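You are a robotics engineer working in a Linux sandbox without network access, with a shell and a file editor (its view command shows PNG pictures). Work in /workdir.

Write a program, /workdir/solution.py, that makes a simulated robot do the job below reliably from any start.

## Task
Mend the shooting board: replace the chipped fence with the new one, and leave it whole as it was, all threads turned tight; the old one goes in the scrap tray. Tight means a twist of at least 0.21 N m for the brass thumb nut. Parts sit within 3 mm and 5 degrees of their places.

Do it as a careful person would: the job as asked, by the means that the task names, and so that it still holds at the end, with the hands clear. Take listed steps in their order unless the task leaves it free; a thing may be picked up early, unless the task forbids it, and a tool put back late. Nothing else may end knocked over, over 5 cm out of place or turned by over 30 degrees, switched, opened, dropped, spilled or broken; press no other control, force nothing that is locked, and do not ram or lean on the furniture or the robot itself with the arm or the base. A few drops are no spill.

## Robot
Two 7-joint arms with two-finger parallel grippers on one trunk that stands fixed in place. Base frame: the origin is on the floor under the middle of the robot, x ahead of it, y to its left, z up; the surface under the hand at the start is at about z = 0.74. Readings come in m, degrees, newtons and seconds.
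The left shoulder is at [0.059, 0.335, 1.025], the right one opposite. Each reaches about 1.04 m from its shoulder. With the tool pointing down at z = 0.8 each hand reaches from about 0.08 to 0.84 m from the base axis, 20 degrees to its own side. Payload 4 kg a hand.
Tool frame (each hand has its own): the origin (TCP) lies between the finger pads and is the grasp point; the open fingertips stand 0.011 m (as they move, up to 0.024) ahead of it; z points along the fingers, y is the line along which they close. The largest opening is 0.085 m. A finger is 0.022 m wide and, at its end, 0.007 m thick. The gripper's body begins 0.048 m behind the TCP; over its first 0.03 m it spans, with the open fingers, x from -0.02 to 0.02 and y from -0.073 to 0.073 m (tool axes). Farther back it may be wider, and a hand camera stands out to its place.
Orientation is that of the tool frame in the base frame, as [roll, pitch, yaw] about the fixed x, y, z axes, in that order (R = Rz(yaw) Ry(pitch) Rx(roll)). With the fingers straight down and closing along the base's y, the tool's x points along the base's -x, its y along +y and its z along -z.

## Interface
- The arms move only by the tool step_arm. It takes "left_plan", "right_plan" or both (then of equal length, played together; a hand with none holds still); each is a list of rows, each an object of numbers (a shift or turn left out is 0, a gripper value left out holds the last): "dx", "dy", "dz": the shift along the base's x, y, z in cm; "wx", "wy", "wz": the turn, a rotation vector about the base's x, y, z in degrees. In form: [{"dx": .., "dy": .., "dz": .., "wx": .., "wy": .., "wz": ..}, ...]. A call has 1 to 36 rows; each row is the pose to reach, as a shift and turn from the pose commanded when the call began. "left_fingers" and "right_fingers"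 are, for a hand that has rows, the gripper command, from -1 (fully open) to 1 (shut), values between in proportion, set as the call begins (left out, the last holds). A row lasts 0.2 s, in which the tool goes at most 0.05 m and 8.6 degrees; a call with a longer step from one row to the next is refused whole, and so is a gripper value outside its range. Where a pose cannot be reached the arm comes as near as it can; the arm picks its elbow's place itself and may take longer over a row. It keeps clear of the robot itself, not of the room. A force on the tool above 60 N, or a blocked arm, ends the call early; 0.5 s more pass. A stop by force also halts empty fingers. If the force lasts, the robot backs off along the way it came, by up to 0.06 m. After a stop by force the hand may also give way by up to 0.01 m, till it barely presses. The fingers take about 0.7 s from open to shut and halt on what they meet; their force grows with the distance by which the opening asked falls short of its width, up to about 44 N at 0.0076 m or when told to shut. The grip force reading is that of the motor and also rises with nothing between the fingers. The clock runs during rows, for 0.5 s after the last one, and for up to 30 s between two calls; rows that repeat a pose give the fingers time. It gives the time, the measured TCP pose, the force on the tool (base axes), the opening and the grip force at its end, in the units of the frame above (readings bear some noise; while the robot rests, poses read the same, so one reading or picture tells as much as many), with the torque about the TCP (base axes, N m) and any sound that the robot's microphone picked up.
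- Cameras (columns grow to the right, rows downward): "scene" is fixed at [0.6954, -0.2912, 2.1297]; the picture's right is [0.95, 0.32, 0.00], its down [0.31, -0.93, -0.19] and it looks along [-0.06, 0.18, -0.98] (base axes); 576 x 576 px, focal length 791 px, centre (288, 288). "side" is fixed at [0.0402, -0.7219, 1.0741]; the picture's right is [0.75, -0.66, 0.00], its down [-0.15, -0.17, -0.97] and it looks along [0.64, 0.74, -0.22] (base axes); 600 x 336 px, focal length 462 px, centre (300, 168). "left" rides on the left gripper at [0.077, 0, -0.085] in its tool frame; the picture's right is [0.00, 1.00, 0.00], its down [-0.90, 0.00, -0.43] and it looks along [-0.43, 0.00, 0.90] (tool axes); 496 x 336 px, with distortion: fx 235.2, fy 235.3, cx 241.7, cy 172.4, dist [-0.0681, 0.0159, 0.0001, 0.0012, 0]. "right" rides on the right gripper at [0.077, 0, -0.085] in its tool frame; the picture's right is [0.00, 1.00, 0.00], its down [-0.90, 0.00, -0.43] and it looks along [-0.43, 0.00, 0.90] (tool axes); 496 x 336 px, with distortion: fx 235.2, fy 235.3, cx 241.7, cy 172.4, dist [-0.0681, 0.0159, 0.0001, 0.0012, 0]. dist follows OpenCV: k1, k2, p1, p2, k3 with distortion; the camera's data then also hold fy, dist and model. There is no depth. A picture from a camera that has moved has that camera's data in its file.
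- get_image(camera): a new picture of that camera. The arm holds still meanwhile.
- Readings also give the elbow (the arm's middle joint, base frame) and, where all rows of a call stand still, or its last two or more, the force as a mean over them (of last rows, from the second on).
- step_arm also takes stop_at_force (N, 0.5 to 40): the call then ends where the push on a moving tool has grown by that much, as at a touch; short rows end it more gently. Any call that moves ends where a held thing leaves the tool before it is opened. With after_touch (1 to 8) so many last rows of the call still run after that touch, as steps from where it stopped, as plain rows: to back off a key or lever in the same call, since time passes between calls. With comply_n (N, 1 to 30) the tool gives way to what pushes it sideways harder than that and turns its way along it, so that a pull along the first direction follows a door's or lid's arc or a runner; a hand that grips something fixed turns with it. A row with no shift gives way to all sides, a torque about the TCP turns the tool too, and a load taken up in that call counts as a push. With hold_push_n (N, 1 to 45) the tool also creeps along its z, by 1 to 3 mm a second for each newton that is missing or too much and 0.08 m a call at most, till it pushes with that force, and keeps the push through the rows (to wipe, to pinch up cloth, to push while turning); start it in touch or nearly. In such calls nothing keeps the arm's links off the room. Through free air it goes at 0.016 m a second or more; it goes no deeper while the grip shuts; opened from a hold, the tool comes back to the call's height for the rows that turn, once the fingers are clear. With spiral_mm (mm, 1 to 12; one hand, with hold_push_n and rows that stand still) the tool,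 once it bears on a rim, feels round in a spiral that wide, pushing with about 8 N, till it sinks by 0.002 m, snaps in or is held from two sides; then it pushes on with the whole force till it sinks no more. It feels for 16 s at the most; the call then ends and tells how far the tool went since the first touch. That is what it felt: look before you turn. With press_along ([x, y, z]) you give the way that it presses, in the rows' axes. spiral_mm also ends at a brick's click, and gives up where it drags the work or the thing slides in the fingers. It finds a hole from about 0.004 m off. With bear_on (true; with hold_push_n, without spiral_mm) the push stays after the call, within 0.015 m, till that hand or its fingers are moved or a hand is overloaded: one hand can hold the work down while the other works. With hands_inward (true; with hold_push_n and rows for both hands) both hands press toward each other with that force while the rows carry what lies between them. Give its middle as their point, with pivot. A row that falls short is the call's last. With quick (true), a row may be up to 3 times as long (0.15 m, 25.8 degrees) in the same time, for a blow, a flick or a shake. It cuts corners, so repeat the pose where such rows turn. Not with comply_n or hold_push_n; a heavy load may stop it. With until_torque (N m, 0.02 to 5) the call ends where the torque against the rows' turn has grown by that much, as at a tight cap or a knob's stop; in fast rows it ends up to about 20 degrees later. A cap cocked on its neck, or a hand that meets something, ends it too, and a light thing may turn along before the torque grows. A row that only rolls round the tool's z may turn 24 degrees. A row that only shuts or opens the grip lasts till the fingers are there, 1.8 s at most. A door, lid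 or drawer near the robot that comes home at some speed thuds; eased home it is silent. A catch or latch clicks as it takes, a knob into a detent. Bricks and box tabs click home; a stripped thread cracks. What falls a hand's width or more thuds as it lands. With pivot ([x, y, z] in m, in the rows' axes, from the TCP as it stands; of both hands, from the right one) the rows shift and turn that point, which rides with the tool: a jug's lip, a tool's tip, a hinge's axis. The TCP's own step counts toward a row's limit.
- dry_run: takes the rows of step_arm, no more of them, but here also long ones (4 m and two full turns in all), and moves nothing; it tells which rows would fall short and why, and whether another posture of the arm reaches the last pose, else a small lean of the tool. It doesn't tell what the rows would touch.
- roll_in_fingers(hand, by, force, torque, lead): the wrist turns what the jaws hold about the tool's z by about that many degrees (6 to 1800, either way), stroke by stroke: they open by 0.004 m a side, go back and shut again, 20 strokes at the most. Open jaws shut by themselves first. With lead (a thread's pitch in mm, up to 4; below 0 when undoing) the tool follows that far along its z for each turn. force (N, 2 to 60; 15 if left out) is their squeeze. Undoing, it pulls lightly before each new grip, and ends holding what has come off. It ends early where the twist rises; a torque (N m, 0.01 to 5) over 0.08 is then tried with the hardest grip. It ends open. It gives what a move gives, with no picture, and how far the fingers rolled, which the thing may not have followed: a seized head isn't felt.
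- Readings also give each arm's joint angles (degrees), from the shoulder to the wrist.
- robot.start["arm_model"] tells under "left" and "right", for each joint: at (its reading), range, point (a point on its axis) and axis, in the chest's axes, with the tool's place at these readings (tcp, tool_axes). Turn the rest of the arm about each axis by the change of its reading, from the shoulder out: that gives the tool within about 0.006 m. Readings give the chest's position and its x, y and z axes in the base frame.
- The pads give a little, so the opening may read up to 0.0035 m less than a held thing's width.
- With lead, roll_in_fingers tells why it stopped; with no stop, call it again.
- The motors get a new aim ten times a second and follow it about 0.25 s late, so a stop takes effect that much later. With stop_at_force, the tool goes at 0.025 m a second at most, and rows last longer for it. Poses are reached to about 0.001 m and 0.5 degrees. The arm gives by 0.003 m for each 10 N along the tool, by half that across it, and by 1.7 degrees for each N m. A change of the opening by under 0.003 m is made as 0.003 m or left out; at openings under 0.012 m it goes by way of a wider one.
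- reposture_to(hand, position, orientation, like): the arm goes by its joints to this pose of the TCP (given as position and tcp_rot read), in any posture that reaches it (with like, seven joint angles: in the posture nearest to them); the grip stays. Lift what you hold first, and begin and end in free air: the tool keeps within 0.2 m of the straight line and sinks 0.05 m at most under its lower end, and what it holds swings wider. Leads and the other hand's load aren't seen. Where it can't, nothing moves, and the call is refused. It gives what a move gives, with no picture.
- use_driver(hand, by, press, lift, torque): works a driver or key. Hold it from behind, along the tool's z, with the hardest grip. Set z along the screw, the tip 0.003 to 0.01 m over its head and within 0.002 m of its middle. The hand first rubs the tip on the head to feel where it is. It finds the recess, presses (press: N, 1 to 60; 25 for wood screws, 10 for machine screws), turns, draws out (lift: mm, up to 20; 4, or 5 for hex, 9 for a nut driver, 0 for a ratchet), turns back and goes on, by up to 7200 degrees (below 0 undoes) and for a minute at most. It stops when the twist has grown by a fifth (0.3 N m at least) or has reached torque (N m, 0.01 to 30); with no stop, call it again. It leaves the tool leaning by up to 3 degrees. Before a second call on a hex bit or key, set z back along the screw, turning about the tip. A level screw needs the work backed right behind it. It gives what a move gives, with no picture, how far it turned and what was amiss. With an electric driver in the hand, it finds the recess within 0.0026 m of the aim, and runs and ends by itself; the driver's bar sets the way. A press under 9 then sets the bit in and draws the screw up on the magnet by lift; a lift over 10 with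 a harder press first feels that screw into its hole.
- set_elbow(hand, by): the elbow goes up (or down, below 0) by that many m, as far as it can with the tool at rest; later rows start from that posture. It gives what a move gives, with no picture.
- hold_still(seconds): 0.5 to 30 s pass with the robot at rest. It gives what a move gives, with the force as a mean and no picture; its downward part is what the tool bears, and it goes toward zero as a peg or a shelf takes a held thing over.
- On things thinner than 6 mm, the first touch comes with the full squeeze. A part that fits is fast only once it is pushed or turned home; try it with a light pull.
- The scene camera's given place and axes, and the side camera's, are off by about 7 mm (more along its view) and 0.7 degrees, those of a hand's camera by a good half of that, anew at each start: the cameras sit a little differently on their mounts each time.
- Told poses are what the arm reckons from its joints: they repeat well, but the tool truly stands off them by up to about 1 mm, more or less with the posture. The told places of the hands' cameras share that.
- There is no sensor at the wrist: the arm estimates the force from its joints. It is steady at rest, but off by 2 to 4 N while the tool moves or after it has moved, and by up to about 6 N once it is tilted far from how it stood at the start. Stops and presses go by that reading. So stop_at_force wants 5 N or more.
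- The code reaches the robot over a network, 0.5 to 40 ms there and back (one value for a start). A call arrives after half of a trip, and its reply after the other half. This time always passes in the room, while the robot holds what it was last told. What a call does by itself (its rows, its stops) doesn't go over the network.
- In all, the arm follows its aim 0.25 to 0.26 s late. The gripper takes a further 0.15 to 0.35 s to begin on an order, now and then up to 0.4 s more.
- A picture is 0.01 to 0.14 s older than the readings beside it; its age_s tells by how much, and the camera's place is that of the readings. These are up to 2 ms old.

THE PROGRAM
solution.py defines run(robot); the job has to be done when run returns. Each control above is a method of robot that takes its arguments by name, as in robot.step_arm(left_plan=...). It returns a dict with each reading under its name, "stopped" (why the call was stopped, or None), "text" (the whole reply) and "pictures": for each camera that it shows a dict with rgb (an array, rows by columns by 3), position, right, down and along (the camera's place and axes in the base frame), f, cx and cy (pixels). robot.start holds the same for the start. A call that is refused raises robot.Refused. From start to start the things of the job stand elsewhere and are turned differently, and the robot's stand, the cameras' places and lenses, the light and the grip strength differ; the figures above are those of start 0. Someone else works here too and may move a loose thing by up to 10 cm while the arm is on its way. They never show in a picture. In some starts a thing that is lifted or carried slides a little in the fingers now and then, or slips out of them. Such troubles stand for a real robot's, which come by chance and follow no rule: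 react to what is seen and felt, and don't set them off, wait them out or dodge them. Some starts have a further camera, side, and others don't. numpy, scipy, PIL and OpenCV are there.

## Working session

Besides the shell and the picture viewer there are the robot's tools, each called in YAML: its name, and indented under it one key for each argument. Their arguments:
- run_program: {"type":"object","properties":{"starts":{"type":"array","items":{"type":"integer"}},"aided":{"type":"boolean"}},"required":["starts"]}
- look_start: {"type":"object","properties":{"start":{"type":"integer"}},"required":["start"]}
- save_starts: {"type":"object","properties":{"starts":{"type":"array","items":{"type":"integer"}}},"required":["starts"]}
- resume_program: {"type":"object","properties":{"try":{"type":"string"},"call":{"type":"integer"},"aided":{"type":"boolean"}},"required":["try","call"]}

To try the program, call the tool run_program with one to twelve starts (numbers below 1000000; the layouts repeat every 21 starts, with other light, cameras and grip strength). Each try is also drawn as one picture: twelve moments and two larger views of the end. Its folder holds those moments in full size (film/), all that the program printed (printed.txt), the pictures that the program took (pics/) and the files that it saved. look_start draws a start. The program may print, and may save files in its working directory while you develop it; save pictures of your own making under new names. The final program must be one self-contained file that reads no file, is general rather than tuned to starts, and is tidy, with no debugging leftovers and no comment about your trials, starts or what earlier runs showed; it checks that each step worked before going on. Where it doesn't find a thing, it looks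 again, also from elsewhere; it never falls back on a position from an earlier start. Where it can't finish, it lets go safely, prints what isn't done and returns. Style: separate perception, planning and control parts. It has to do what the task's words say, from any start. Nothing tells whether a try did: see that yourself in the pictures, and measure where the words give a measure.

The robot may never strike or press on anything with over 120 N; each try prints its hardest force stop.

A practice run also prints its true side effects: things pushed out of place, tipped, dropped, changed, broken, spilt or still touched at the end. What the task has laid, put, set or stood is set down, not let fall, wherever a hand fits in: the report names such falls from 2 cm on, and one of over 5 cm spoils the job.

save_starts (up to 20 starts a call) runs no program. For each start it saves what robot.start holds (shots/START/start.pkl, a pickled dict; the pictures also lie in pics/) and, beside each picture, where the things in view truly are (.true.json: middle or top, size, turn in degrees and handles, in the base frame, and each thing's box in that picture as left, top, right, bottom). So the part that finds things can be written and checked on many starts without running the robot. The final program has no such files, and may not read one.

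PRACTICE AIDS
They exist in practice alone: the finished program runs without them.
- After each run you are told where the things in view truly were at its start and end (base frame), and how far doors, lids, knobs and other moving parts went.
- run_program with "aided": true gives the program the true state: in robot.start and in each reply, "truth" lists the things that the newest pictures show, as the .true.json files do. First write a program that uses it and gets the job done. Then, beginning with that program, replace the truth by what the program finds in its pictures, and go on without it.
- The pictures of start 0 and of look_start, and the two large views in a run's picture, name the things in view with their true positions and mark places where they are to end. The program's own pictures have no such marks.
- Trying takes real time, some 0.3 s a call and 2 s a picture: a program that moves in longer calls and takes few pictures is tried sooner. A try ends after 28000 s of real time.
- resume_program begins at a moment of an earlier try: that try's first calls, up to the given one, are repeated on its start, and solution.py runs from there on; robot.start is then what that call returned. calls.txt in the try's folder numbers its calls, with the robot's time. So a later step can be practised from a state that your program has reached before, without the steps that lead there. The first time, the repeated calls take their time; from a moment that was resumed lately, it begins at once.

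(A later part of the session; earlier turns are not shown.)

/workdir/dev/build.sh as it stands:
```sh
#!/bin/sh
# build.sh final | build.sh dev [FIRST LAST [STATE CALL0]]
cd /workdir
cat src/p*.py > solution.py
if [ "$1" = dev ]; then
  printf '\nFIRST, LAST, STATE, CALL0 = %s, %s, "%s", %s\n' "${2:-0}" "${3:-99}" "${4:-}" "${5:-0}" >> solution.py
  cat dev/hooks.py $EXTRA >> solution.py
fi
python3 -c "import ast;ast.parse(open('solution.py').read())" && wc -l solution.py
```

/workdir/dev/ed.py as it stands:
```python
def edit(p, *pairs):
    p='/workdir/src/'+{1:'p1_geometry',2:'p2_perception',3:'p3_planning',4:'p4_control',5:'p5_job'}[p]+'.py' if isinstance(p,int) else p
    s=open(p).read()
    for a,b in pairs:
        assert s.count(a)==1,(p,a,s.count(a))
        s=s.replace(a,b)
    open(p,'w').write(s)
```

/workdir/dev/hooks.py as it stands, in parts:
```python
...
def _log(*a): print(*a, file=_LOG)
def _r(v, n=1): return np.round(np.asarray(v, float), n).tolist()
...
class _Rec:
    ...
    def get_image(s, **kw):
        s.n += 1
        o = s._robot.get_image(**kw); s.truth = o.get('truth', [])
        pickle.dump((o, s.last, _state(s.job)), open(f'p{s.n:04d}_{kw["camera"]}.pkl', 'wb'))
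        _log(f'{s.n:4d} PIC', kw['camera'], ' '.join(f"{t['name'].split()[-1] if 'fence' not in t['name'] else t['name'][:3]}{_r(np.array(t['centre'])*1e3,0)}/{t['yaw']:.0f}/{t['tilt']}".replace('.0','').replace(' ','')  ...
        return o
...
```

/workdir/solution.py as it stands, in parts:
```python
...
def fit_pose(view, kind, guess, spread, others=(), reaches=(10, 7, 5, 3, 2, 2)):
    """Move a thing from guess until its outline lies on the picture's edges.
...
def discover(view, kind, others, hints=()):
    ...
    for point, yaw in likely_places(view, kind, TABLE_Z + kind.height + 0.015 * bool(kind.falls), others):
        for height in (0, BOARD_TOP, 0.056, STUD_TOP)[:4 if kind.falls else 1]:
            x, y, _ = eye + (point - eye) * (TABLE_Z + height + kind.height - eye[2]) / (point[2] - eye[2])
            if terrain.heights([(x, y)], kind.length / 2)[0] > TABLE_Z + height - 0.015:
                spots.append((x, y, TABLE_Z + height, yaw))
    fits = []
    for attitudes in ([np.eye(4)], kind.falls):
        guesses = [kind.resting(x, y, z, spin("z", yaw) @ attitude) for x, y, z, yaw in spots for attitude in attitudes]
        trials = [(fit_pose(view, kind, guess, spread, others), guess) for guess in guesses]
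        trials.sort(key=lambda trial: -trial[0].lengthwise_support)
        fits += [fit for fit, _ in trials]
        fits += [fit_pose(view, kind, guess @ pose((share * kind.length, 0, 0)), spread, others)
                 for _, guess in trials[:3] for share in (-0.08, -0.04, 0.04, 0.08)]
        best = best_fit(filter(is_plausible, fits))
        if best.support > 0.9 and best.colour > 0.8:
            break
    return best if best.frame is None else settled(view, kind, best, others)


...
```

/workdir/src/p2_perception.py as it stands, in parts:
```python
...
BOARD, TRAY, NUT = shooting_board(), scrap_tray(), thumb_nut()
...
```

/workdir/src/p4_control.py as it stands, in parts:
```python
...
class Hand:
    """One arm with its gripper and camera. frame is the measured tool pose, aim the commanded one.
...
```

```bash
cd /workdir; python3 - <<'E'
exec(open('/workdir/dev/ed.py').read())
edit(2,('''        trials = [(fit_pose(view, kind, guess, spread, others), guess) for guess in guesses]
        trials.sort(key=lambda trial: -trial[0].lengthwise_support)
        fits += [fit for fit, _ in trials]
''','''        pairs = [(fit_pose(view, kind, guess, spread, others), guess) for guess in guesses]
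        pairs.sort(key=lambda pair: -pair[0].lengthwise_support)
        fits += [fit for fit, _ in pairs]
'''),('for _, guess in trials[:3]','for _, guess in pairs[:3]'))
E
dev/build.sh final; grep -c trial solution.py; cp -r src old/src_035; md5sum solution.py
```

```text
1789 solution.py
0
250857f3c332dc6a46eb9cc98df9e548  solution.py
```

run_program:
  starts: [112,113,114,115,116,117,118,119,120,121,122,123]

```text
start 112: the program ran to its end; ended at 895 s after 494 calls; force stops 0; side effects: none; picture: runs/035_start112/film.png
truly, at the start (base frame, m): new fence middle [0.742, -0.245, 0.752], turned -82.0 degrees; clamping bar middle [0.62, -0.035, 0.803], turned -90.0 degrees; brass thumb nut middle [0.57, -0.035, 0.818], turned -90.0 degrees; brass thumb nut middle [0.67, -0.035, 0.818], turned -90.0 degrees; chipped fence middle [0.62, -0.035, 0.784], turned -90.0 degrees; scrap tray top [0.595, 0.297, 0.746], turned -90.0 degrees; shooting board middle [0.59, 0.035, 0.781], turned -90.0 degrees; scrap tray middle [0.595, 0.297, 0.756], turned -90.0 degrees
truly, at the end (base frame, m): new fence middle [0.619, -0.035, 0.784], turned -90.0 degrees; clamping bar middle [0.619, -0.036, 0.803], turned -90.0 degrees; brass thumb nut middle [0.569, -0.035, 0.818], turned 6.0 degrees; brass thumb nut middle [0.669, -0.036, 0.818], turned 15.0 degrees; chipped fence middle [0.595, 0.298, 0.758], turned -90.0 degrees; scrap tray top [0.595, 0.297, 0.746], turned -90.0 degrees; scrap tray middle [0.595, 0.297, 0.756], turned -90.0 degrees
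The board is mended.

start 113: the program ran to its end; ended at 875 s after 467 calls; force stops 0; side effects: none; picture: runs/035_start113/film.png
truly, at the start (base frame, m): new fence middle [0.578, -0.348, 0.752], turned 25.0 degrees; clamping bar middle [0.67, -0.135, 0.803], turned -90.0 degrees; brass thumb nut middle [0.62, -0.135, 0.818], turned -90.0 degrees; brass thumb nut middle [0.72, -0.135, 0.818], turned -90.0 degrees; chipped fence middle [0.67, -0.135, 0.784], turned -90.0 degrees; scrap tray top [0.645, 0.197, 0.746], turned -90.0 degrees; scrap tray middle [0.645, 0.197, 0.756], turned -90.0 degrees; shooting board middle [0.64, -0.065, 0.781], turned -90.0 degrees
truly, at the end (base frame, m): new fence middle [0.669, -0.135, 0.784], turned 90.0 degrees; clamping bar middle [0.67, -0.136, 0.803], turned -90.0 degrees; brass thumb nut middle [0.619, -0.136, 0.818], turned 12.0 degrees; brass thumb nut middle [0.719, -0.136, 0.818], turned 11.0 degrees; chipped fence middle [0.646, 0.197, 0.758], turned -90.0 degrees; scrap tray top [0.645, 0.197, 0.746], turned -90.0 degrees; scrap tray middle [0.645, 0.197, 0.756], turned -90.0 degrees
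The board is mended.

start 114: the program ran to its end; ended at 945 s after 508 calls; force stops 0; side effects: none; picture: runs/035_start114/film.png
truly, at the start (base frame, m): new fence middle [0.553, -0.356, 0.752], turned 20.0 degrees; clamping bar middle [0.72, -0.135, 0.803], turned -90.0 degrees; brass thumb nut middle [0.67, -0.135, 0.818], turned -90.0 degrees; brass thumb nut middle [0.77, -0.135, 0.818], turned -90.0 degrees; chipped fence middle [0.72, -0.135, 0.784], turned -90.0 degrees; scrap tray top [0.695, 0.197, 0.746], turned -90.0 degrees; scrap tray middle [0.695, 0.197, 0.756], turned -90.0 degrees; shooting board middle [0.69, -0.065, 0.781], turned -90.0 degrees
truly, at the end (base frame, m): new fence middle [0.72, -0.135, 0.784], turned 90.0 degrees; clamping bar middle [0.72, -0.135, 0.803], turned -90.0 degrees; brass thumb nut middle [0.67, -0.135, 0.818], turned 13.0 degrees; brass thumb nut middle [0.77, -0.136, 0.818], turned -52.0 degrees; chipped fence middle [0.694, 0.197, 0.758], turned -90.0 degrees; scrap tray top [0.695, 0.197, 0.746], turned -90.0 degrees; scrap tray middle [0.695, 0.197, 0.756], turned -90.0 degrees
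The board is mended.

start 115: the program ran to its end; ended at 995 s after 546 calls; force stops 0; side effects: none; picture: runs/035_start115/film.png
truly, at the start (base frame, m): new fence middle [0.568, -0.2, 0.752], turned 71.0 degrees; clamping bar middle [0.67, 0.015, 0.803], turned -90.0 degrees; brass thumb nut middle [0.62, 0.015, 0.818], turned -90.0 degrees; brass thumb nut middle [0.72, 0.015, 0.818], turned -90.0 degrees; chipped fence middle [0.67, 0.015, 0.784], turned -90.0 degrees; scrap tray top [0.645, 0.347, 0.746], turned -90.0 degrees; scrap tray middle [0.645, 0.347, 0.756], turned -90.0 degrees; shooting board middle [0.64, 0.085, 0.781], turned -90.0 degrees
truly, at the end (base frame, m): new fence middle [0.67, 0.015, 0.784], turned 90.0 degrees; clamping bar middle [0.669, 0.015, 0.803], turned -90.0 degrees; brass thumb nut middle [0.62, 0.014, 0.818], turned 6.0 degrees; brass thumb nut middle [0.72, 0.014, 0.818], turned -18.0 degrees; chipped fence middle [0.646, 0.347, 0.758], turned -90.0 degrees; scrap tray top [0.645, 0.347, 0.746], turned -90.0 degrees; scrap tray middle [0.645, 0.347, 0.756], turned -90.0 degrees
Trouble: the chipped fence left the fingers.
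The board is mended.

start 116: the program ran to its end; ended at 860 s after 449 calls; force stops 0; side effects: none; picture: runs/035_start116/film.png
truly, at the start (base frame, m): new fence middle [0.727, -0.436, 0.752], turned -170.0 degrees; clamping bar middle [0.67, -0.185, 0.803], turned -90.0 degrees; brass thumb nut middle [0.62, -0.185, 0.818], turned -90.0 degrees; brass thumb nut middle [0.72, -0.185, 0.818], turned -90.0 degrees; chipped fence middle [0.67, -0.185, 0.784], turned -90.0 degrees; scrap tray top [0.645, 0.147, 0.746], turned -90.0 degrees; scrap tray middle [0.645, 0.147, 0.756], turned -90.0 degrees; shooting board middle [0.64, -0.115, 0.781], turned -90.0 degrees; shooting board leaflet middle [0.893, -0.061, 0.873], turned -88.0 degrees
truly, at the end (base frame, m): new fence middle [0.67, -0.185, 0.784], turned -90.0 degrees; clamping bar middle [0.669, -0.185, 0.803], turned -91.0 degrees; brass thumb nut middle [0.619, -0.185, 0.818], turned 8.0 degrees; brass thumb nut middle [0.719, -0.185, 0.818], turned 5.0 degrees; chipped fence middle [0.645, 0.147, 0.758], turned -90.0 degrees; scrap tray top [0.645, 0.147, 0.746], turned -90.0 degrees; scrap tray middle [0.645, 0.147, 0.756], turned -90.0 degrees; shooting board middle [0.64, -0.115, 0.781], turned -90.0 degrees
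The board is mended.

start 117: the program ran to its end; ended at 941 s after 534 calls; force stops 0; side effects: none; picture: runs/035_start117/film.png
truly, at the start (base frame, m): new fence middle [0.781, -0.425, 0.752], turned -158.0 degrees; clamping bar middle [0.72, -0.185, 0.803], turned -90.0 degrees; brass thumb nut middle [0.67, -0.185, 0.818], turned -90.0 degrees; brass thumb nut middle [0.77, -0.185, 0.818], turned -90.0 degrees; chipped fence middle [0.72, -0.185, 0.784], turned -90.0 degrees; scrap tray top [0.695, 0.147, 0.746], turned -90.0 degrees; scrap tray middle [0.695, 0.147, 0.756], turned -90.0 degrees; shooting board middle [0.69, -0.115, 0.781], turned -90.0 degrees
truly, at the end (base frame, m): new fence middle [0.719, -0.186, 0.784], turned -90.0 degrees; clamping bar middle [0.72, -0.185, 0.803], turned -90.0 degrees; brass thumb nut middle [0.67, -0.186, 0.818], turned 5.0 degrees; brass thumb nut middle [0.77, -0.186, 0.818], turned 4.0 degrees; chipped fence middle [0.696, 0.147, 0.758], turned -90.0 degrees; scrap tray top [0.695, 0.147, 0.746], turned -90.0 degrees
The board is mended.

start 118: the program ran to its end; ended at 909 s after 484 calls; force stops 0; side effects: none; picture: runs/035_start118/film.png
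truly, at the start (base frame, m): new fence middle [0.597, -0.207, 0.752], turned 91.0 degrees; clamping bar middle [0.67, -0.035, 0.803], turned -90.0 degrees; brass thumb nut middle [0.62, -0.035, 0.818], turned -90.0 degrees; brass thumb nut middle [0.72, -0.035, 0.818], turned -90.0 degrees; chipped fence middle [0.67, -0.035, 0.784], turned -90.0 degrees; scrap tray top [0.645, 0.297, 0.746], turned -90.0 degrees; scrap tray middle [0.645, 0.297, 0.756], turned -90.0 degrees; shooting board middle [0.64, 0.035, 0.781], turned -90.0 degrees
truly, at the end (base frame, m): new fence middle [0.67, -0.034, 0.784], turned 90.0 degrees; clamping bar middle [0.671, -0.035, 0.803], turned -90.0 degrees; brass thumb nut middle [0.62, -0.035, 0.818], turned -5.0 degrees; brass thumb nut middle [0.72, -0.035, 0.818], turned -102.0 degrees; chipped fence middle [0.645, 0.296, 0.758], turned -90.0 degrees; scrap tray top [0.645, 0.297, 0.746], turned -90.0 degrees; scrap tray middle [0.645, 0.297, 0.756], turned -90.0 degrees
The board is mended.

start 119: the program ran to its end; ended at 954 s after 519 calls; force stops 0; side effects: none; picture: runs/035_start119/film.png
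truly, at the start (base frame, m): new fence middle [0.567, -0.385, 0.752], turned -170.0 degrees; clamping bar middle [0.72, -0.135, 0.803], turned -90.0 degrees; brass thumb nut middle [0.67, -0.135, 0.818], turned -90.0 degrees; brass thumb nut middle [0.77, -0.135, 0.818], turned -90.0 degrees; chipped fence middle [0.72, -0.135, 0.784], turned -90.0 degrees; scrap tray top [0.695, 0.197, 0.746], turned -90.0 degrees; scrap tray middle [0.695, 0.197, 0.756], turned -90.0 degrees; shooting board middle [0.69, -0.065, 0.781], turned -90.0 degrees
truly, at the end (base frame, m): new fence middle [0.72, -0.135, 0.784], turned -90.0 degrees; clamping bar middle [0.72, -0.135, 0.803], turned -90.0 degrees; brass thumb nut middle [0.67, -0.135, 0.818], turned 8.0 degrees; brass thumb nut middle [0.77, -0.136, 0.818], turned -2.0 degrees; chipped fence middle [0.695, 0.197, 0.758], turned -90.0 degrees; scrap tray top [0.695, 0.197, 0.746], turned -90.0 degrees; scrap tray middle [0.695, 0.197, 0.756], turned -90.0 degrees
The board is mended.

start 120: the program ran to its end; ended at 874 s after 469 calls; force stops 0; side effects: none; picture: runs/035_start120/film.png
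truly, at the start (base frame, m): new fence middle [0.575, -0.281, 0.752], turned -33.0 degrees; clamping bar middle [0.62, -0.035, 0.803], turned -90.0 degrees; brass thumb nut middle [0.57, -0.035, 0.818], turned -90.0 degrees; brass thumb nut middle [0.67, -0.035, 0.818], turned -90.0 degrees; chipped fence middle [0.62, -0.035, 0.784], turned -90.0 degrees; scrap tray top [0.595, 0.297, 0.746], turned -90.0 degrees; scrap tray middle [0.595, 0.297, 0.756], turned -90.0 degrees; shooting board middle [0.59, 0.035, 0.781], turned -90.0 degrees
truly, at the end (base frame, m): new fence middle [0.62, -0.035, 0.784], turned -90.0 degrees; clamping bar middle [0.62, -0.035, 0.803], turned -90.0 degrees; brass thumb nut middle [0.57, -0.035, 0.818], turned 5.0 degrees; brass thumb nut middle [0.67, -0.035, 0.818], turned 9.0 degrees; chipped fence middle [0.595, 0.297, 0.758], turned -90.0 degrees; scrap tray top [0.595, 0.297, 0.746], turned -90.0 degrees; scrap tray middle [0.595, 0.297, 0.756], turned -90.0 degrees
The board is mended.

start 121: the program ran to its end; ended at 927 s after 505 calls; force stops 0; side effects: none; picture: runs/035_start121/film.png
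truly, at the start (base frame, m): new fence middle [0.723, -0.474, 0.752], turned 140.0 degrees; clamping bar middle [0.72, -0.185, 0.803], turned -90.0 degrees; brass thumb nut middle [0.67, -0.185, 0.818], turned -90.0 degrees; brass thumb nut middle [0.77, -0.185, 0.818], turned -90.0 degrees; chipped fence middle [0.72, -0.185, 0.784], turned -90.0 degrees; scrap tray top [0.695, 0.147, 0.746], turned -90.0 degrees; scrap tray middle [0.695, 0.147, 0.756], turned -90.0 degrees; shooting board middle [0.69, -0.115, 0.781], turned -90.0 degrees
truly, at the end (base frame, m): new fence middle [0.72, -0.186, 0.784], turned 90.0 degrees; clamping bar middle [0.72, -0.186, 0.803], turned -90.0 degrees; brass thumb nut middle [0.67, -0.186, 0.818], turned 4.0 degrees; brass thumb nut middle [0.77, -0.186, 0.818], turned -104.0 degrees; chipped fence middle [0.695, 0.146, 0.758], turned -90.0 degrees; scrap tray top [0.695, 0.147, 0.746], turned -90.0 degrees
The board is mended.

start 122: the program ran to its end; ended at 886 s after 465 calls; force stops 0; side effects: none; picture: runs/035_start122/film.png
truly, at the start (base frame, m): new fence middle [0.671, -0.325, 0.752], turned 111.0 degrees; clamping bar middle [0.67, -0.135, 0.803], turned -90.0 degrees; brass thumb nut middle [0.62, -0.135, 0.818], turned -90.0 degrees; brass thumb nut middle [0.72, -0.135, 0.818], turned -90.0 degrees; chipped fence middle [0.67, -0.135, 0.784], turned -90.0 degrees; scrap tray top [0.645, 0.197, 0.746], turned -90.0 degrees; scrap tray middle [0.645, 0.197, 0.756], turned -90.0 degrees; shooting board middle [0.64, -0.065, 0.781], turned -90.0 degrees; shooting board leaflet middle [0.89, -0.02, 0.873], turned -90.0 degrees
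truly, at the end (base frame, m): new fence middle [0.669, -0.135, 0.784], turned 90.0 degrees; clamping bar middle [0.67, -0.135, 0.803], turned -90.0 degrees; brass thumb nut middle [0.619, -0.135, 0.818], turned 12.0 degrees; brass thumb nut middle [0.719, -0.135, 0.818], turned -17.0 degrees; chipped fence middle [0.645, 0.197, 0.758], turned -90.0 degrees; scrap tray top [0.645, 0.197, 0.746], turned -90.0 degrees; scrap tray middle [0.645, 0.197, 0.756], turned -90.0 degrees
The board is mended.

start 123: the program ran to its end; ended at 862 s after 438 calls; force stops 0; side effects: none; picture: runs/035_start123/film.png
truly, at the start (base frame, m): new fence middle [0.575, -0.316, 0.752], turned 35.0 degrees; clamping bar middle [0.62, -0.085, 0.803], turned -90.0 degrees; brass thumb nut middle [0.57, -0.085, 0.818], turned -90.0 degrees; brass thumb nut middle [0.67, -0.085, 0.818], turned -90.0 degrees; chipped fence middle [0.62, -0.085, 0.784], turned -90.0 degrees; scrap tray top [0.595, 0.247, 0.746], turned -90.0 degrees; shooting board middle [0.59, -0.015, 0.781], turned -90.0 degrees; scrap tray middle [0.595, 0.247, 0.756], turned -90.0 degrees
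truly, at the end (base frame, m): new fence middle [0.619, -0.086, 0.784], turned 90.0 degrees; clamping bar middle [0.62, -0.086, 0.803], turned -90.0 degrees; brass thumb nut middle [0.569, -0.086, 0.818], turned 9.0 degrees; brass thumb nut middle [0.669, -0.086, 0.818], turned 8.0 degrees; chipped fence middle [0.595, 0.247, 0.758], turned -90.0 degrees; scrap tray top [0.595, 0.247, 0.746], turned -90.0 degrees; scrap tray middle [0.595, 0.247, 0.756], turned -90.0 degrees
The board is mended.
```

View /workdir/runs/035_start115/film.png

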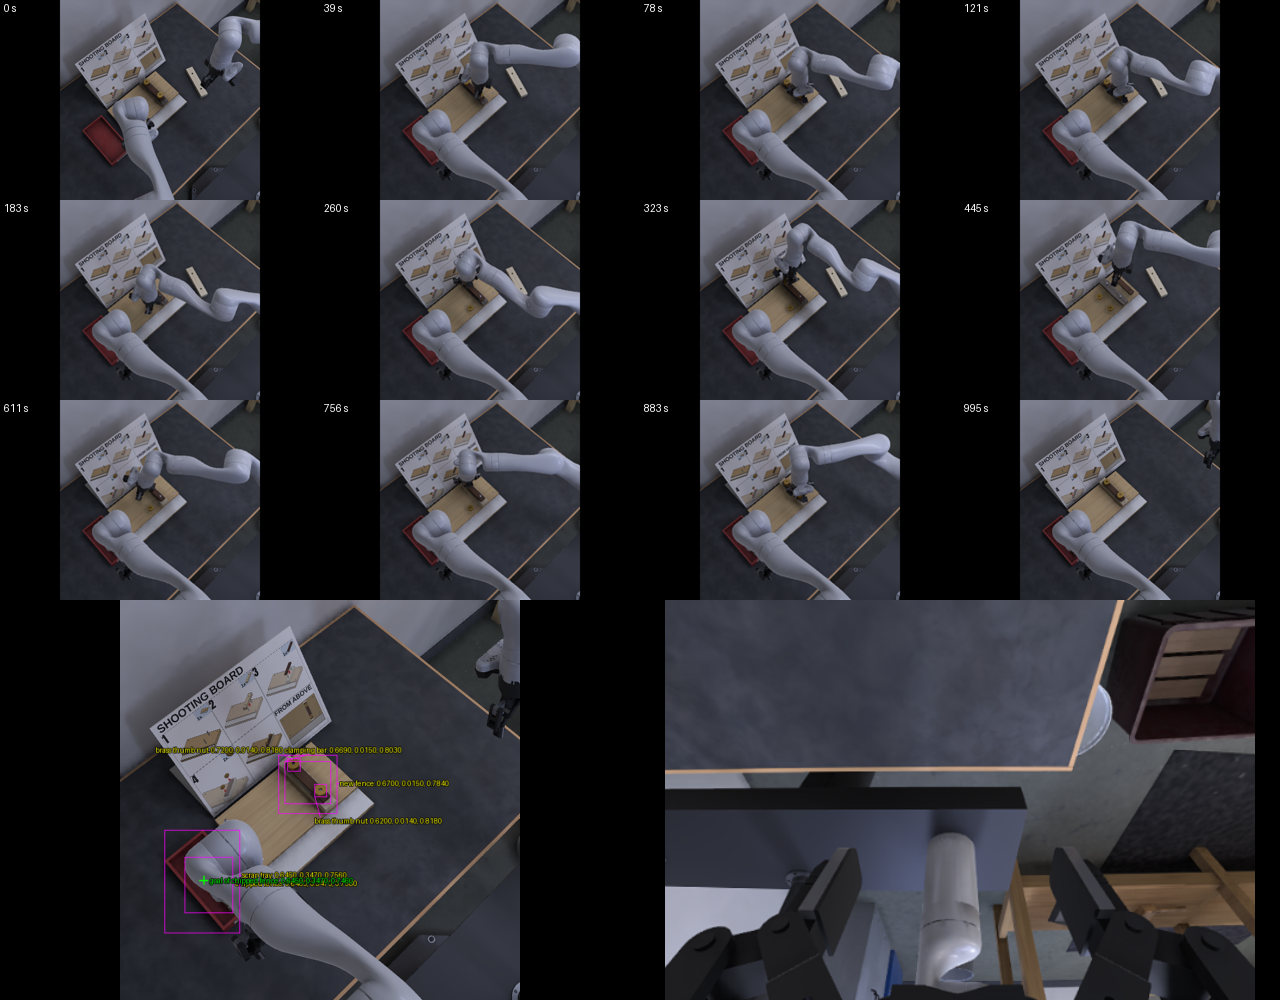

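run_program:
  starts: [124,125,126,127,128,129,130,131,132,133,134,135]

```text
start 124: the program ran to its end; ended at 867 s after 468 calls; force stops 0; side effects: none; picture: runs/036_start124/film.png
truly, at the start (base frame, m): new fence middle [0.469, -0.213, 0.752], turned 76.0 degrees; clamping bar middle [0.62, -0.035, 0.803], turned -90.0 degrees; brass thumb nut middle [0.57, -0.035, 0.818], turned -90.0 degrees; brass thumb nut middle [0.67, -0.035, 0.818], turned -90.0 degrees; chipped fence middle [0.62, -0.035, 0.784], turned -90.0 degrees; scrap tray top [0.595, 0.297, 0.746], turned -90.0 degrees; scrap tray middle [0.595, 0.297, 0.756], turned -90.0 degrees; shooting board middle [0.59, 0.035, 0.781], turned -90.0 degrees; shooting board leaflet middle [0.857, 0.105, 0.873], turned -90.0 degrees
truly, at the end (base frame, m): new fence middle [0.619, -0.036, 0.784], turned 90.0 degrees; clamping bar middle [0.62, -0.035, 0.803], turned -90.0 degrees; brass thumb nut middle [0.569, -0.035, 0.818], turned 6.0 degrees; brass thumb nut middle [0.669, -0.036, 0.818], turned 10.0 degrees; chipped fence middle [0.595, 0.297, 0.758], turned -90.0 degrees; scrap tray top [0.595, 0.297, 0.746], turned -90.0 degrees; scrap tray middle [0.595, 0.297, 0.756], turned -90.0 degrees
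The board is mended.

start 125: the program ran to its end; ended at 999 s after 564 calls; force stops 0; side effects: none; picture: runs/036_start125/film.png
truly, at the start (base frame, m): new fence middle [0.748, -0.388, 0.752], turned -145.0 degrees; clamping bar middle [0.72, -0.135, 0.803], turned -90.0 degrees; brass thumb nut middle [0.67, -0.135, 0.818], turned -90.0 degrees; brass thumb nut middle [0.77, -0.135, 0.818], turned -90.0 degrees; chipped fence middle [0.72, -0.135, 0.784], turned -90.0 degrees; scrap tray top [0.695, 0.197, 0.746], turned -90.0 degrees; scrap tray middle [0.695, 0.197, 0.756], turned -90.0 degrees; shooting board middle [0.69, -0.065, 0.781], turned -90.0 degrees
truly, at the end (base frame, m): new fence middle [0.721, -0.135, 0.784], turned -91.0 degrees; clamping bar middle [0.721, -0.135, 0.803], turned 90.0 degrees; brass thumb nut middle [0.671, -0.135, 0.818], turned 12.0 degrees; brass thumb nut middle [0.771, -0.135, 0.818], turned -52.0 degrees; chipped fence middle [0.695, 0.198, 0.758], turned -90.0 degrees; scrap tray top [0.695, 0.197, 0.746], turned -90.0 degrees; scrap tray middle [0.695, 0.197, 0.756], turned -90.0 degrees
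Trouble: the clamping bar left the fingers.
Trouble: the clamping bar left the fingers.
The board is mended.

start 126: the program ran to its end; ended at 959 s after 520 calls; force stops 0; side effects: none; picture: runs/036_start126/film.png
truly, at the start (base frame, m): new fence middle [0.644, -0.346, 0.752], turned -10.0 degrees; clamping bar middle [0.67, -0.085, 0.803], turned -90.0 degrees; brass thumb nut middle [0.62, -0.085, 0.818], turned -90.0 degrees; brass thumb nut middle [0.72, -0.085, 0.818], turned -90.0 degrees; chipped fence middle [0.67, -0.085, 0.784], turned -90.0 degrees; scrap tray top [0.645, 0.247, 0.746], turned -90.0 degrees; scrap tray middle [0.645, 0.247, 0.756], turned -90.0 degrees; shooting board middle [0.64, -0.015, 0.781], turned -90.0 degrees
truly, at the end (base frame, m): new fence middle [0.668, -0.086, 0.784], turned -91.0 degrees; clamping bar middle [0.668, -0.087, 0.803], turned -91.0 degrees; brass thumb nut middle [0.617, -0.086, 0.818], turned 8.0 degrees; brass thumb nut middle [0.717, -0.088, 0.818], turned 43.0 degrees; chipped fence middle [0.645, 0.247, 0.758], turned -90.0 degrees; scrap tray top [0.645, 0.247, 0.746], turned -90.0 degrees; scrap tray middle [0.645, 0.247, 0.756], turned -90.0 degrees
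The board is mended.

start 127: the program ran to its end; ended at 946 s after 518 calls; force stops 0; side effects: none; picture: runs/036_start127/film.png
truly, at the start (base frame, m): new fence middle [0.751, -0.366, 0.752], turned -26.0 degrees; clamping bar middle [0.67, -0.135, 0.803], turned -90.0 degrees; brass thumb nut middle [0.62, -0.135, 0.818], turned -90.0 degrees; brass thumb nut middle [0.72, -0.135, 0.818], turned -90.0 degrees; chipped fence middle [0.67, -0.135, 0.784], turned -90.0 degrees; scrap tray top [0.645, 0.197, 0.746], turned -90.0 degrees; shooting board middle [0.64, -0.065, 0.781], turned -90.0 degrees; scrap tray middle [0.645, 0.197, 0.756], turned -90.0 degrees
truly, at the end (base frame, m): new fence middle [0.667, -0.137, 0.784], turned -90.0 degrees; clamping bar middle [0.668, -0.137, 0.803], turned -91.0 degrees; brass thumb nut middle [0.617, -0.136, 0.818], turned 11.0 degrees; brass thumb nut middle [0.717, -0.137, 0.818], turned 9.0 degrees; chipped fence middle [0.644, 0.197, 0.758], turned -90.0 degrees; scrap tray top [0.645, 0.197, 0.746], turned -90.0 degrees; scrap tray middle [0.645, 0.197, 0.756], turned -90.0 degrees
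Trouble: the clamping bar left the fingers.
Trouble: the thumb nut sticks.
The board is mended.

start 128: the program ran to its end; ended at 882 s after 477 calls; force stops 0; side effects: none; picture: runs/036_start128/film.png
truly, at the start (base frame, m): new fence middle [0.532, -0.393, 0.752], turned -137.0 degrees; clamping bar middle [0.62, -0.135, 0.803], turned -90.0 degrees; brass thumb nut middle [0.57, -0.135, 0.818], turned -90.0 degrees; brass thumb nut middle [0.67, -0.135, 0.818], turned -90.0 degrees; chipped fence middle [0.62, -0.135, 0.784], turned -90.0 degrees; scrap tray top [0.595, 0.197, 0.746], turned -90.0 degrees; scrap tray middle [0.595, 0.197, 0.756], turned -90.0 degrees; shooting board middle [0.59, -0.065, 0.781], turned -90.0 degrees
truly, at the end (base frame, m): new fence middle [0.619, -0.135, 0.784], turned -90.0 degrees; clamping bar middle [0.62, -0.135, 0.803], turned -90.0 degrees; brass thumb nut middle [0.57, -0.135, 0.818], turned 9.0 degrees; brass thumb nut middle [0.67, -0.135, 0.818], turned 13.0 degrees; chipped fence middle [0.594, 0.197, 0.758], turned -90.0 degrees; scrap tray top [0.595, 0.197, 0.746], turned -90.0 degrees; scrap tray middle [0.595, 0.197, 0.756], turned -90.0 degrees; shooting board middle [0.59, -0.065, 0.781], turned -90.0 degrees
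The board is mended.

start 129: the program ran to its end; ended at 986 s after 568 calls; force stops 0; side effects: none; picture: runs/036_start129/film.png
truly, at the start (base frame, m): new fence middle [0.747, -0.285, 0.752], turned -112.0 degrees; clamping bar middle [0.72, -0.085, 0.803], turned -90.0 degrees; brass thumb nut middle [0.67, -0.085, 0.818], turned -90.0 degrees; brass thumb nut middle [0.77, -0.085, 0.818], turned -90.0 degrees; chipped fence middle [0.72, -0.085, 0.784], turned -90.0 degrees; scrap tray top [0.695, 0.247, 0.746], turned -90.0 degrees; scrap tray middle [0.695, 0.247, 0.756], turned -90.0 degrees; shooting board middle [0.69, -0.015, 0.781], turned -90.0 degrees
truly, at the end (base frame, m): new fence middle [0.72, -0.085, 0.784], turned -90.0 degrees; clamping bar middle [0.721, -0.085, 0.803], turned -90.0 degrees; brass thumb nut middle [0.67, -0.085, 0.818], turned 17.0 degrees; brass thumb nut middle [0.77, -0.085, 0.818], turned -68.0 degrees; chipped fence middle [0.695, 0.246, 0.758], turned -90.0 degrees; scrap tray top [0.695, 0.247, 0.746], turned -90.0 degrees; scrap tray middle [0.695, 0.247, 0.756], turned -90.0 degrees
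The board is mended.

start 130: the program ran to its end; ended at 854 s after 450 calls; force stops 0; side effects: none; picture: runs/036_start130/film.png
truly, at the start (base frame, m): new fence middle [0.457, -0.234, 0.752], turned -60.0 degrees; clamping bar middle [0.62, -0.035, 0.803], turned -90.0 degrees; brass thumb nut middle [0.57, -0.035, 0.818], turned -90.0 degrees; brass thumb nut middle [0.67, -0.035, 0.818], turned -90.0 degrees; chipped fence middle [0.62, -0.035, 0.784], turned -90.0 degrees; scrap tray top [0.595, 0.297, 0.746], turned -90.0 degrees; shooting board middle [0.59, 0.035, 0.781], turned -90.0 degrees; scrap tray middle [0.595, 0.297, 0.756], turned -90.0 degrees; shooting board leaflet middle [0.851, 0.105, 0.873], turned -96.0 degrees
truly, at the end (base frame, m): new fence middle [0.62, -0.035, 0.784], turned -90.0 degrees; clamping bar middle [0.619, -0.035, 0.803], turned -90.0 degrees; brass thumb nut middle [0.57, -0.035, 0.818], turned 6.0 degrees; brass thumb nut middle [0.67, -0.035, 0.818], turned 9.0 degrees; chipped fence middle [0.595, 0.297, 0.758], turned -90.0 degrees; scrap tray top [0.595, 0.297, 0.746], turned -90.0 degrees; scrap tray middle [0.595, 0.297, 0.756], turned -90.0 degrees
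The board is mended.

start 131: the program ran to its end; ended at 855 s after 450 calls; force stops 0; side effects: none; picture: runs/036_start131/film.png
truly, at the start (base frame, m): new fence middle [0.557, -0.276, 0.752], turned 65.0 degrees; clamping bar middle [0.62, -0.035, 0.803], turned -90.0 degrees; brass thumb nut middle [0.57, -0.035, 0.818], turned -90.0 degrees; brass thumb nut middle [0.67, -0.035, 0.818], turned -90.0 degrees; chipped fence middle [0.62, -0.035, 0.784], turned -90.0 degrees; scrap tray top [0.595, 0.297, 0.746], turned -90.0 degrees; shooting board middle [0.59, 0.035, 0.781], turned -90.0 degrees; scrap tray middle [0.595, 0.297, 0.756], turned -90.0 degrees
truly, at the end (base frame, m): new fence middle [0.62, -0.035, 0.784], turned 90.0 degrees; clamping bar middle [0.62, -0.035, 0.803], turned -90.0 degrees; brass thumb nut middle [0.57, -0.035, 0.818], turned 7.0 degrees; brass thumb nut middle [0.67, -0.035, 0.818], turned 11.0 degrees; chipped fence middle [0.594, 0.297, 0.758], turned -90.0 degrees; scrap tray top [0.595, 0.297, 0.746], turned -90.0 degrees; scrap tray middle [0.595, 0.297, 0.756], turned -90.0 degrees
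The board is mended.

start 132: the program ran to its end; ended at 974 s after 545 calls; force stops 0; side effects: none; picture: runs/036_start132/film.png
truly, at the start (base frame, m): new fence middle [0.617, -0.373, 0.752], turned 32.0 degrees; clamping bar middle [0.72, -0.135, 0.803], turned -90.0 degrees; brass thumb nut middle [0.67, -0.135, 0.818], turned -90.0 degrees; brass thumb nut middle [0.77, -0.135, 0.818], turned -90.0 degrees; chipped fence middle [0.72, -0.135, 0.784], turned -90.0 degrees; scrap tray top [0.695, 0.197, 0.746], turned -90.0 degrees; shooting board middle [0.69, -0.065, 0.781], turned -90.0 degrees; scrap tray middle [0.695, 0.197, 0.756], turned -90.0 degrees
truly, at the end (base frame, m): new fence middle [0.721, -0.134, 0.784], turned 90.0 degrees; clamping bar middle [0.721, -0.135, 0.803], turned -90.0 degrees; brass thumb nut middle [0.67, -0.135, 0.818], turned 8.0 degrees; brass thumb nut middle [0.77, -0.135, 0.818], turned -52.0 degrees; chipped fence middle [0.695, 0.197, 0.758], turned -90.0 degrees; scrap tray top [0.695, 0.197, 0.746], turned -90.0 degrees; scrap tray middle [0.695, 0.197, 0.756], turned -90.0 degrees
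Trouble: the chipped fence left the fingers.
Trouble: the chipped fence left the fingers.
The board is mended.

start 133: the program ran to its end; ended at 865 s after 448 calls; force stops 0; side effects: none; picture: runs/036_start133/film.png
truly, at the start (base frame, m): new fence middle [0.742, -0.245, 0.752], turned -82.0 degrees; clamping bar middle [0.62, -0.035, 0.803], turned -90.0 degrees; brass thumb nut middle [0.57, -0.035, 0.818], turned -90.0 degrees; brass thumb nut middle [0.67, -0.035, 0.818], turned -90.0 degrees; chipped fence middle [0.62, -0.035, 0.784], turned -90.0 degrees; scrap tray top [0.595, 0.297, 0.746], turned -90.0 degrees; scrap tray middle [0.595, 0.297, 0.756], turned -90.0 degrees; shooting board middle [0.59, 0.035, 0.781], turned -90.0 degrees; shooting board leaflet middle [0.827, 0.149, 0.873], turned -89.0 degrees
truly, at the end (base frame, m): new fence middle [0.62, -0.035, 0.784], turned -90.0 degrees; clamping bar middle [0.62, -0.036, 0.803], turned -90.0 degrees; brass thumb nut middle [0.569, -0.035, 0.818], turned 5.0 degrees; brass thumb nut middle [0.669, -0.036, 0.818], turned 9.0 degrees; chipped fence middle [0.595, 0.296, 0.758], turned -90.0 degrees; scrap tray top [0.595, 0.297, 0.746], turned -90.0 degrees; scrap tray middle [0.595, 0.297, 0.756], turned -90.0 degrees
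The board is mended.

start 134: the program ran to its end; ended at 893 s after 471 calls; force stops 0; side effects: none; picture: runs/036_start134/film.png
truly, at the start (base frame, m): new fence middle [0.578, -0.348, 0.752], turned 25.0 degrees; clamping bar middle [0.67, -0.135, 0.803], turned -90.0 degrees; brass thumb nut middle [0.62, -0.135, 0.818], turned -90.0 degrees; brass thumb nut middle [0.72, -0.135, 0.818], turned -90.0 degrees; chipped fence middle [0.67, -0.135, 0.784], turned -90.0 degrees; scrap tray top [0.645, 0.197, 0.746], turned -90.0 degrees; scrap tray middle [0.645, 0.197, 0.756], turned -90.0 degrees; shooting board middle [0.64, -0.065, 0.781], turned -90.0 degrees
truly, at the end (base frame, m): new fence middle [0.67, -0.135, 0.784], turned 90.0 degrees; clamping bar middle [0.67, -0.135, 0.803], turned -90.0 degrees; brass thumb nut middle [0.62, -0.135, 0.818], turned 10.0 degrees; brass thumb nut middle [0.72, -0.135, 0.818], turned -22.0 degrees; chipped fence middle [0.645, 0.197, 0.758], turned -90.0 degrees; scrap tray top [0.645, 0.197, 0.746], turned -90.0 degrees; scrap tray middle [0.645, 0.197, 0.756], turned -90.0 degrees
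The board is mended.

start 135: the program ran to its end; ended at 966 s after 529 calls; force stops 0; side effects: none; picture: runs/036_start135/film.png
truly, at the start (base frame, m): new fence middle [0.553, -0.356, 0.752], turned 20.0 degrees; clamping bar middle [0.72, -0.135, 0.803], turned -90.0 degrees; brass thumb nut middle [0.67, -0.135, 0.818], turned -90.0 degrees; brass thumb nut middle [0.77, -0.135, 0.818], turned -90.0 degrees; chipped fence middle [0.72, -0.135, 0.784], turned -90.0 degrees; scrap tray top [0.695, 0.197, 0.746], turned -90.0 degrees; scrap tray middle [0.695, 0.197, 0.756], turned -90.0 degrees; shooting board middle [0.69, -0.065, 0.781], turned -90.0 degrees
truly, at the end (base frame, m): new fence middle [0.718, -0.136, 0.784], turned 90.0 degrees; clamping bar middle [0.719, -0.136, 0.803], turned -91.0 degrees; brass thumb nut middle [0.669, -0.136, 0.818], turned 6.0 degrees; brass thumb nut middle [0.769, -0.136, 0.818], turned -3.0 degrees; chipped fence middle [0.695, 0.197, 0.758], turned -90.0 degrees; scrap tray top [0.695, 0.197, 0.746], turned -90.0 degrees; scrap tray middle [0.695, 0.197, 0.756], turned -90.0 degrees
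The board is mended.
```

```bash
cd /workdir; cat > dev/x_board.py <<'E'

_release = Hand.release
def _rel(self):
    _release(self)
    who = [f.name for f in traceback.extract_stack()[-2:-5:-1]]
    if who[0] in ('tighten', 'unscrew', 'start_thread'):
        o = self.robot._robot.get_image(camera='scene'); self.robot.n += 1
        T = {t['name']: t for t in o.get('truth', [])}
        b = T.get('shooting board')
        if b is None:
            o = self.robot._robot.get_image(camera='right'); self.robot.n += 1
            b = {t['name']: t for t in o.get('truth', [])}.get('shooting board')
        _log('       BOARD', who[0], b and (_r(np.array(b['centre']) * 1e3), b['yaw']))
Hand.release = _rel
E
EXTRA=dev/x_board.py dev/build.sh dev
```

```text
1881 solution.py
```

run_program:
  starts: [126,127,97,96,135,117]
  aided: true

```text
start 126: the program ran to its end; ended at 935 s after 553 calls; force stops 0; side effects: none; picture: runs/037_start126/film.png
truly, at the start (base frame, m): new fence middle [0.644, -0.346, 0.752], turned -10.0 degrees; clamping bar middle [0.67, -0.085, 0.803], turned -90.0 degrees; brass thumb nut middle [0.62, -0.085, 0.818], turned -90.0 degrees; brass thumb nut middle [0.72, -0.085, 0.818], turned -90.0 degrees; chipped fence middle [0.67, -0.085, 0.784], turned -90.0 degrees; scrap tray top [0.645, 0.247, 0.746], turned -90.0 degrees; scrap tray middle [0.645, 0.247, 0.756], turned -90.0 degrees; shooting board middle [0.64, -0.015, 0.781], turned -90.0 degrees
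truly, at the end (base frame, m): new fence middle [0.668, -0.087, 0.784], turned -91.0 degrees; clamping bar middle [0.668, -0.086, 0.803], turned -91.0 degrees; brass thumb nut middle [0.618, -0.086, 0.818], turned 7.0 degrees; brass thumb nut middle [0.718, -0.087, 0.818], turned -165.0 degrees; chipped fence middle [0.646, 0.247, 0.758], turned -90.0 degrees; scrap tray top [0.645, 0.247, 0.746], turned -90.0 degrees; scrap tray middle [0.645, 0.247, 0.756], turned -90.0 degrees
Trouble: the thumb nut left the fingers.
The board is mended.
sim 934.9 calls 553 real 1130

start 127: the program ran to its end; ended at 854 s after 481 calls; force stops 0; side effects: none; picture: runs/037_start127/film.png
truly, at the start (base frame, m): new fence middle [0.751, -0.366, 0.752], turned -26.0 degrees; clamping bar middle [0.67, -0.135, 0.803], turned -90.0 degrees; brass thumb nut middle [0.62, -0.135, 0.818], turned -90.0 degrees; brass thumb nut middle [0.72, -0.135, 0.818], turned -90.0 degrees; chipped fence middle [0.67, -0.135, 0.784], turned -90.0 degrees; scrap tray top [0.645, 0.197, 0.746], turned -90.0 degrees; shooting board middle [0.64, -0.065, 0.781], turned -90.0 degrees; scrap tray middle [0.645, 0.197, 0.756], turned -90.0 degrees
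truly, at the end (base frame, m): new fence middle [0.667, -0.136, 0.784], turned -91.0 degrees; clamping bar middle [0.668, -0.137, 0.803], turned -91.0 degrees; brass thumb nut middle [0.618, -0.136, 0.818], turned 10.0 degrees; brass thumb nut middle [0.718, -0.137, 0.818], turned 8.0 degrees; chipped fence middle [0.645, 0.196, 0.758], turned -90.0 degrees; scrap tray top [0.645, 0.197, 0.746], turned -90.0 degrees; scrap tray middle [0.645, 0.197, 0.756], turned -90.0 degrees
The board is mended.
sim 854.1 calls 481 real 1082

start 97: the program ran to its end; ended at 987 s after 618 calls; force stops 0; side effects: none; picture: runs/037_start97/film.png
truly, at the start (base frame, m): new fence middle [0.597, -0.207, 0.752], turned 91.0 degrees; clamping bar middle [0.67, -0.035, 0.803], turned -90.0 degrees; brass thumb nut middle [0.62, -0.035, 0.818], turned -90.0 degrees; brass thumb nut middle [0.72, -0.035, 0.818], turned -90.0 degrees; chipped fence middle [0.67, -0.035, 0.784], turned -90.0 degrees; scrap tray top [0.645, 0.297, 0.746], turned -90.0 degrees; scrap tray middle [0.645, 0.297, 0.756], turned -90.0 degrees; shooting board middle [0.64, 0.035, 0.781], turned -90.0 degrees
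truly, at the end (base frame, m): new fence middle [0.667, -0.037, 0.784], turned 89.0 degrees; clamping bar middle [0.667, -0.037, 0.803], turned -91.0 degrees; brass thumb nut middle [0.618, -0.037, 0.818], turned 5.0 degrees; brass thumb nut middle [0.718, -0.038, 0.818], turned -106.0 degrees; chipped fence middle [0.645, 0.297, 0.758], turned -90.0 degrees; scrap tray top [0.645, 0.297, 0.746], turned -90.0 degrees; scrap tray middle [0.645, 0.297, 0.756], turned -90.0 degrees
The board is mended.
sim 986.5 calls 618 real 1195

start 96: the program ran to its end; ended at 986 s after 589 calls; force stops 0; side effects: none; picture: runs/037_start96/film.png
truly, at the start (base frame, m): new fence middle [0.781, -0.425, 0.752], turned -158.0 degrees; clamping bar middle [0.72, -0.185, 0.803], turned -90.0 degrees; brass thumb nut middle [0.67, -0.185, 0.818], turned -90.0 degrees; brass thumb nut middle [0.77, -0.185, 0.818], turned -90.0 degrees; chipped fence middle [0.72, -0.185, 0.784], turned -90.0 degrees; scrap tray top [0.695, 0.147, 0.746], turned -90.0 degrees; scrap tray middle [0.695, 0.147, 0.756], turned -90.0 degrees; shooting board middle [0.69, -0.115, 0.781], turned -90.0 degrees
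truly, at the end (base frame, m): new fence middle [0.717, -0.188, 0.784], turned -91.0 degrees; clamping bar middle [0.716, -0.187, 0.803], turned -91.0 degrees; brass thumb nut middle [0.666, -0.186, 0.818], turned 3.0 degrees; brass thumb nut middle [0.766, -0.188, 0.818], turned -122.0 degrees; chipped fence middle [0.695, 0.147, 0.758], turned -90.0 degrees; scrap tray top [0.695, 0.147, 0.746], turned -90.0 degrees
Trouble: the board has moved.
The board is mended.
sim 985.9 calls 589 real 1202

start 135: the program ran to its end; ended at 959 s after 576 calls; force stops 0; side effects: none; picture: runs/037_start135/film.png
truly, at the start (base frame, m): new fence middle [0.553, -0.356, 0.752], turned 20.0 degrees; clamping bar middle [0.72, -0.135, 0.803], turned -90.0 degrees; brass thumb nut middle [0.67, -0.135, 0.818], turned -90.0 degrees; brass thumb nut middle [0.77, -0.135, 0.818], turned -90.0 degrees; chipped fence middle [0.72, -0.135, 0.784], turned -90.0 degrees; scrap tray top [0.695, 0.197, 0.746], turned -90.0 degrees; scrap tray middle [0.695, 0.197, 0.756], turned -90.0 degrees; shooting board middle [0.69, -0.065, 0.781], turned -90.0 degrees
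truly, at the end (base frame, m): new fence middle [0.718, -0.136, 0.784], turned 89.0 degrees; clamping bar middle [0.719, -0.136, 0.803], turned -91.0 degrees; brass thumb nut middle [0.668, -0.136, 0.818], turned 7.0 degrees; brass thumb nut middle [0.768, -0.137, 0.818], turned -1.0 degrees; chipped fence middle [0.695, 0.197, 0.758], turned -90.0 degrees; scrap tray top [0.695, 0.197, 0.746], turned -90.0 degrees; scrap tray middle [0.695, 0.197, 0.756], turned -90.0 degrees
The board is mended.
sim 959.3 calls 576 real 1163

start 117: the program ran to its end; ended at 957 s after 589 calls; force stops 0; side effects: none; picture: runs/037_start117/film.png
truly, at the start (base frame, m): new fence middle [0.781, -0.425, 0.752], turned -158.0 degrees; clamping bar middle [0.72, -0.185, 0.803], turned -90.0 degrees; brass thumb nut middle [0.67, -0.185, 0.818], turned -90.0 degrees; brass thumb nut middle [0.77, -0.185, 0.818], turned -90.0 degrees; chipped fence middle [0.72, -0.185, 0.784], turned -90.0 degrees; scrap tray top [0.695, 0.147, 0.746], turned -90.0 degrees; scrap tray middle [0.695, 0.147, 0.756], turned -90.0 degrees; shooting board middle [0.69, -0.115, 0.781], turned -90.0 degrees
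truly, at the end (base frame, m): new fence middle [0.72, -0.184, 0.784], turned -90.0 degrees; clamping bar middle [0.721, -0.184, 0.803], turned -90.0 degrees; brass thumb nut middle [0.67, -0.185, 0.818], turned 5.0 degrees; brass thumb nut middle [0.77, -0.185, 0.818], turned 3.0 degrees; chipped fence middle [0.695, 0.146, 0.758], turned -90.0 degrees; scrap tray top [0.695, 0.147, 0.746], turned -90.0 degrees
Trouble: the views of the board do not agree.
The board is mended.
sim 957.3 calls 589 real 1159
```

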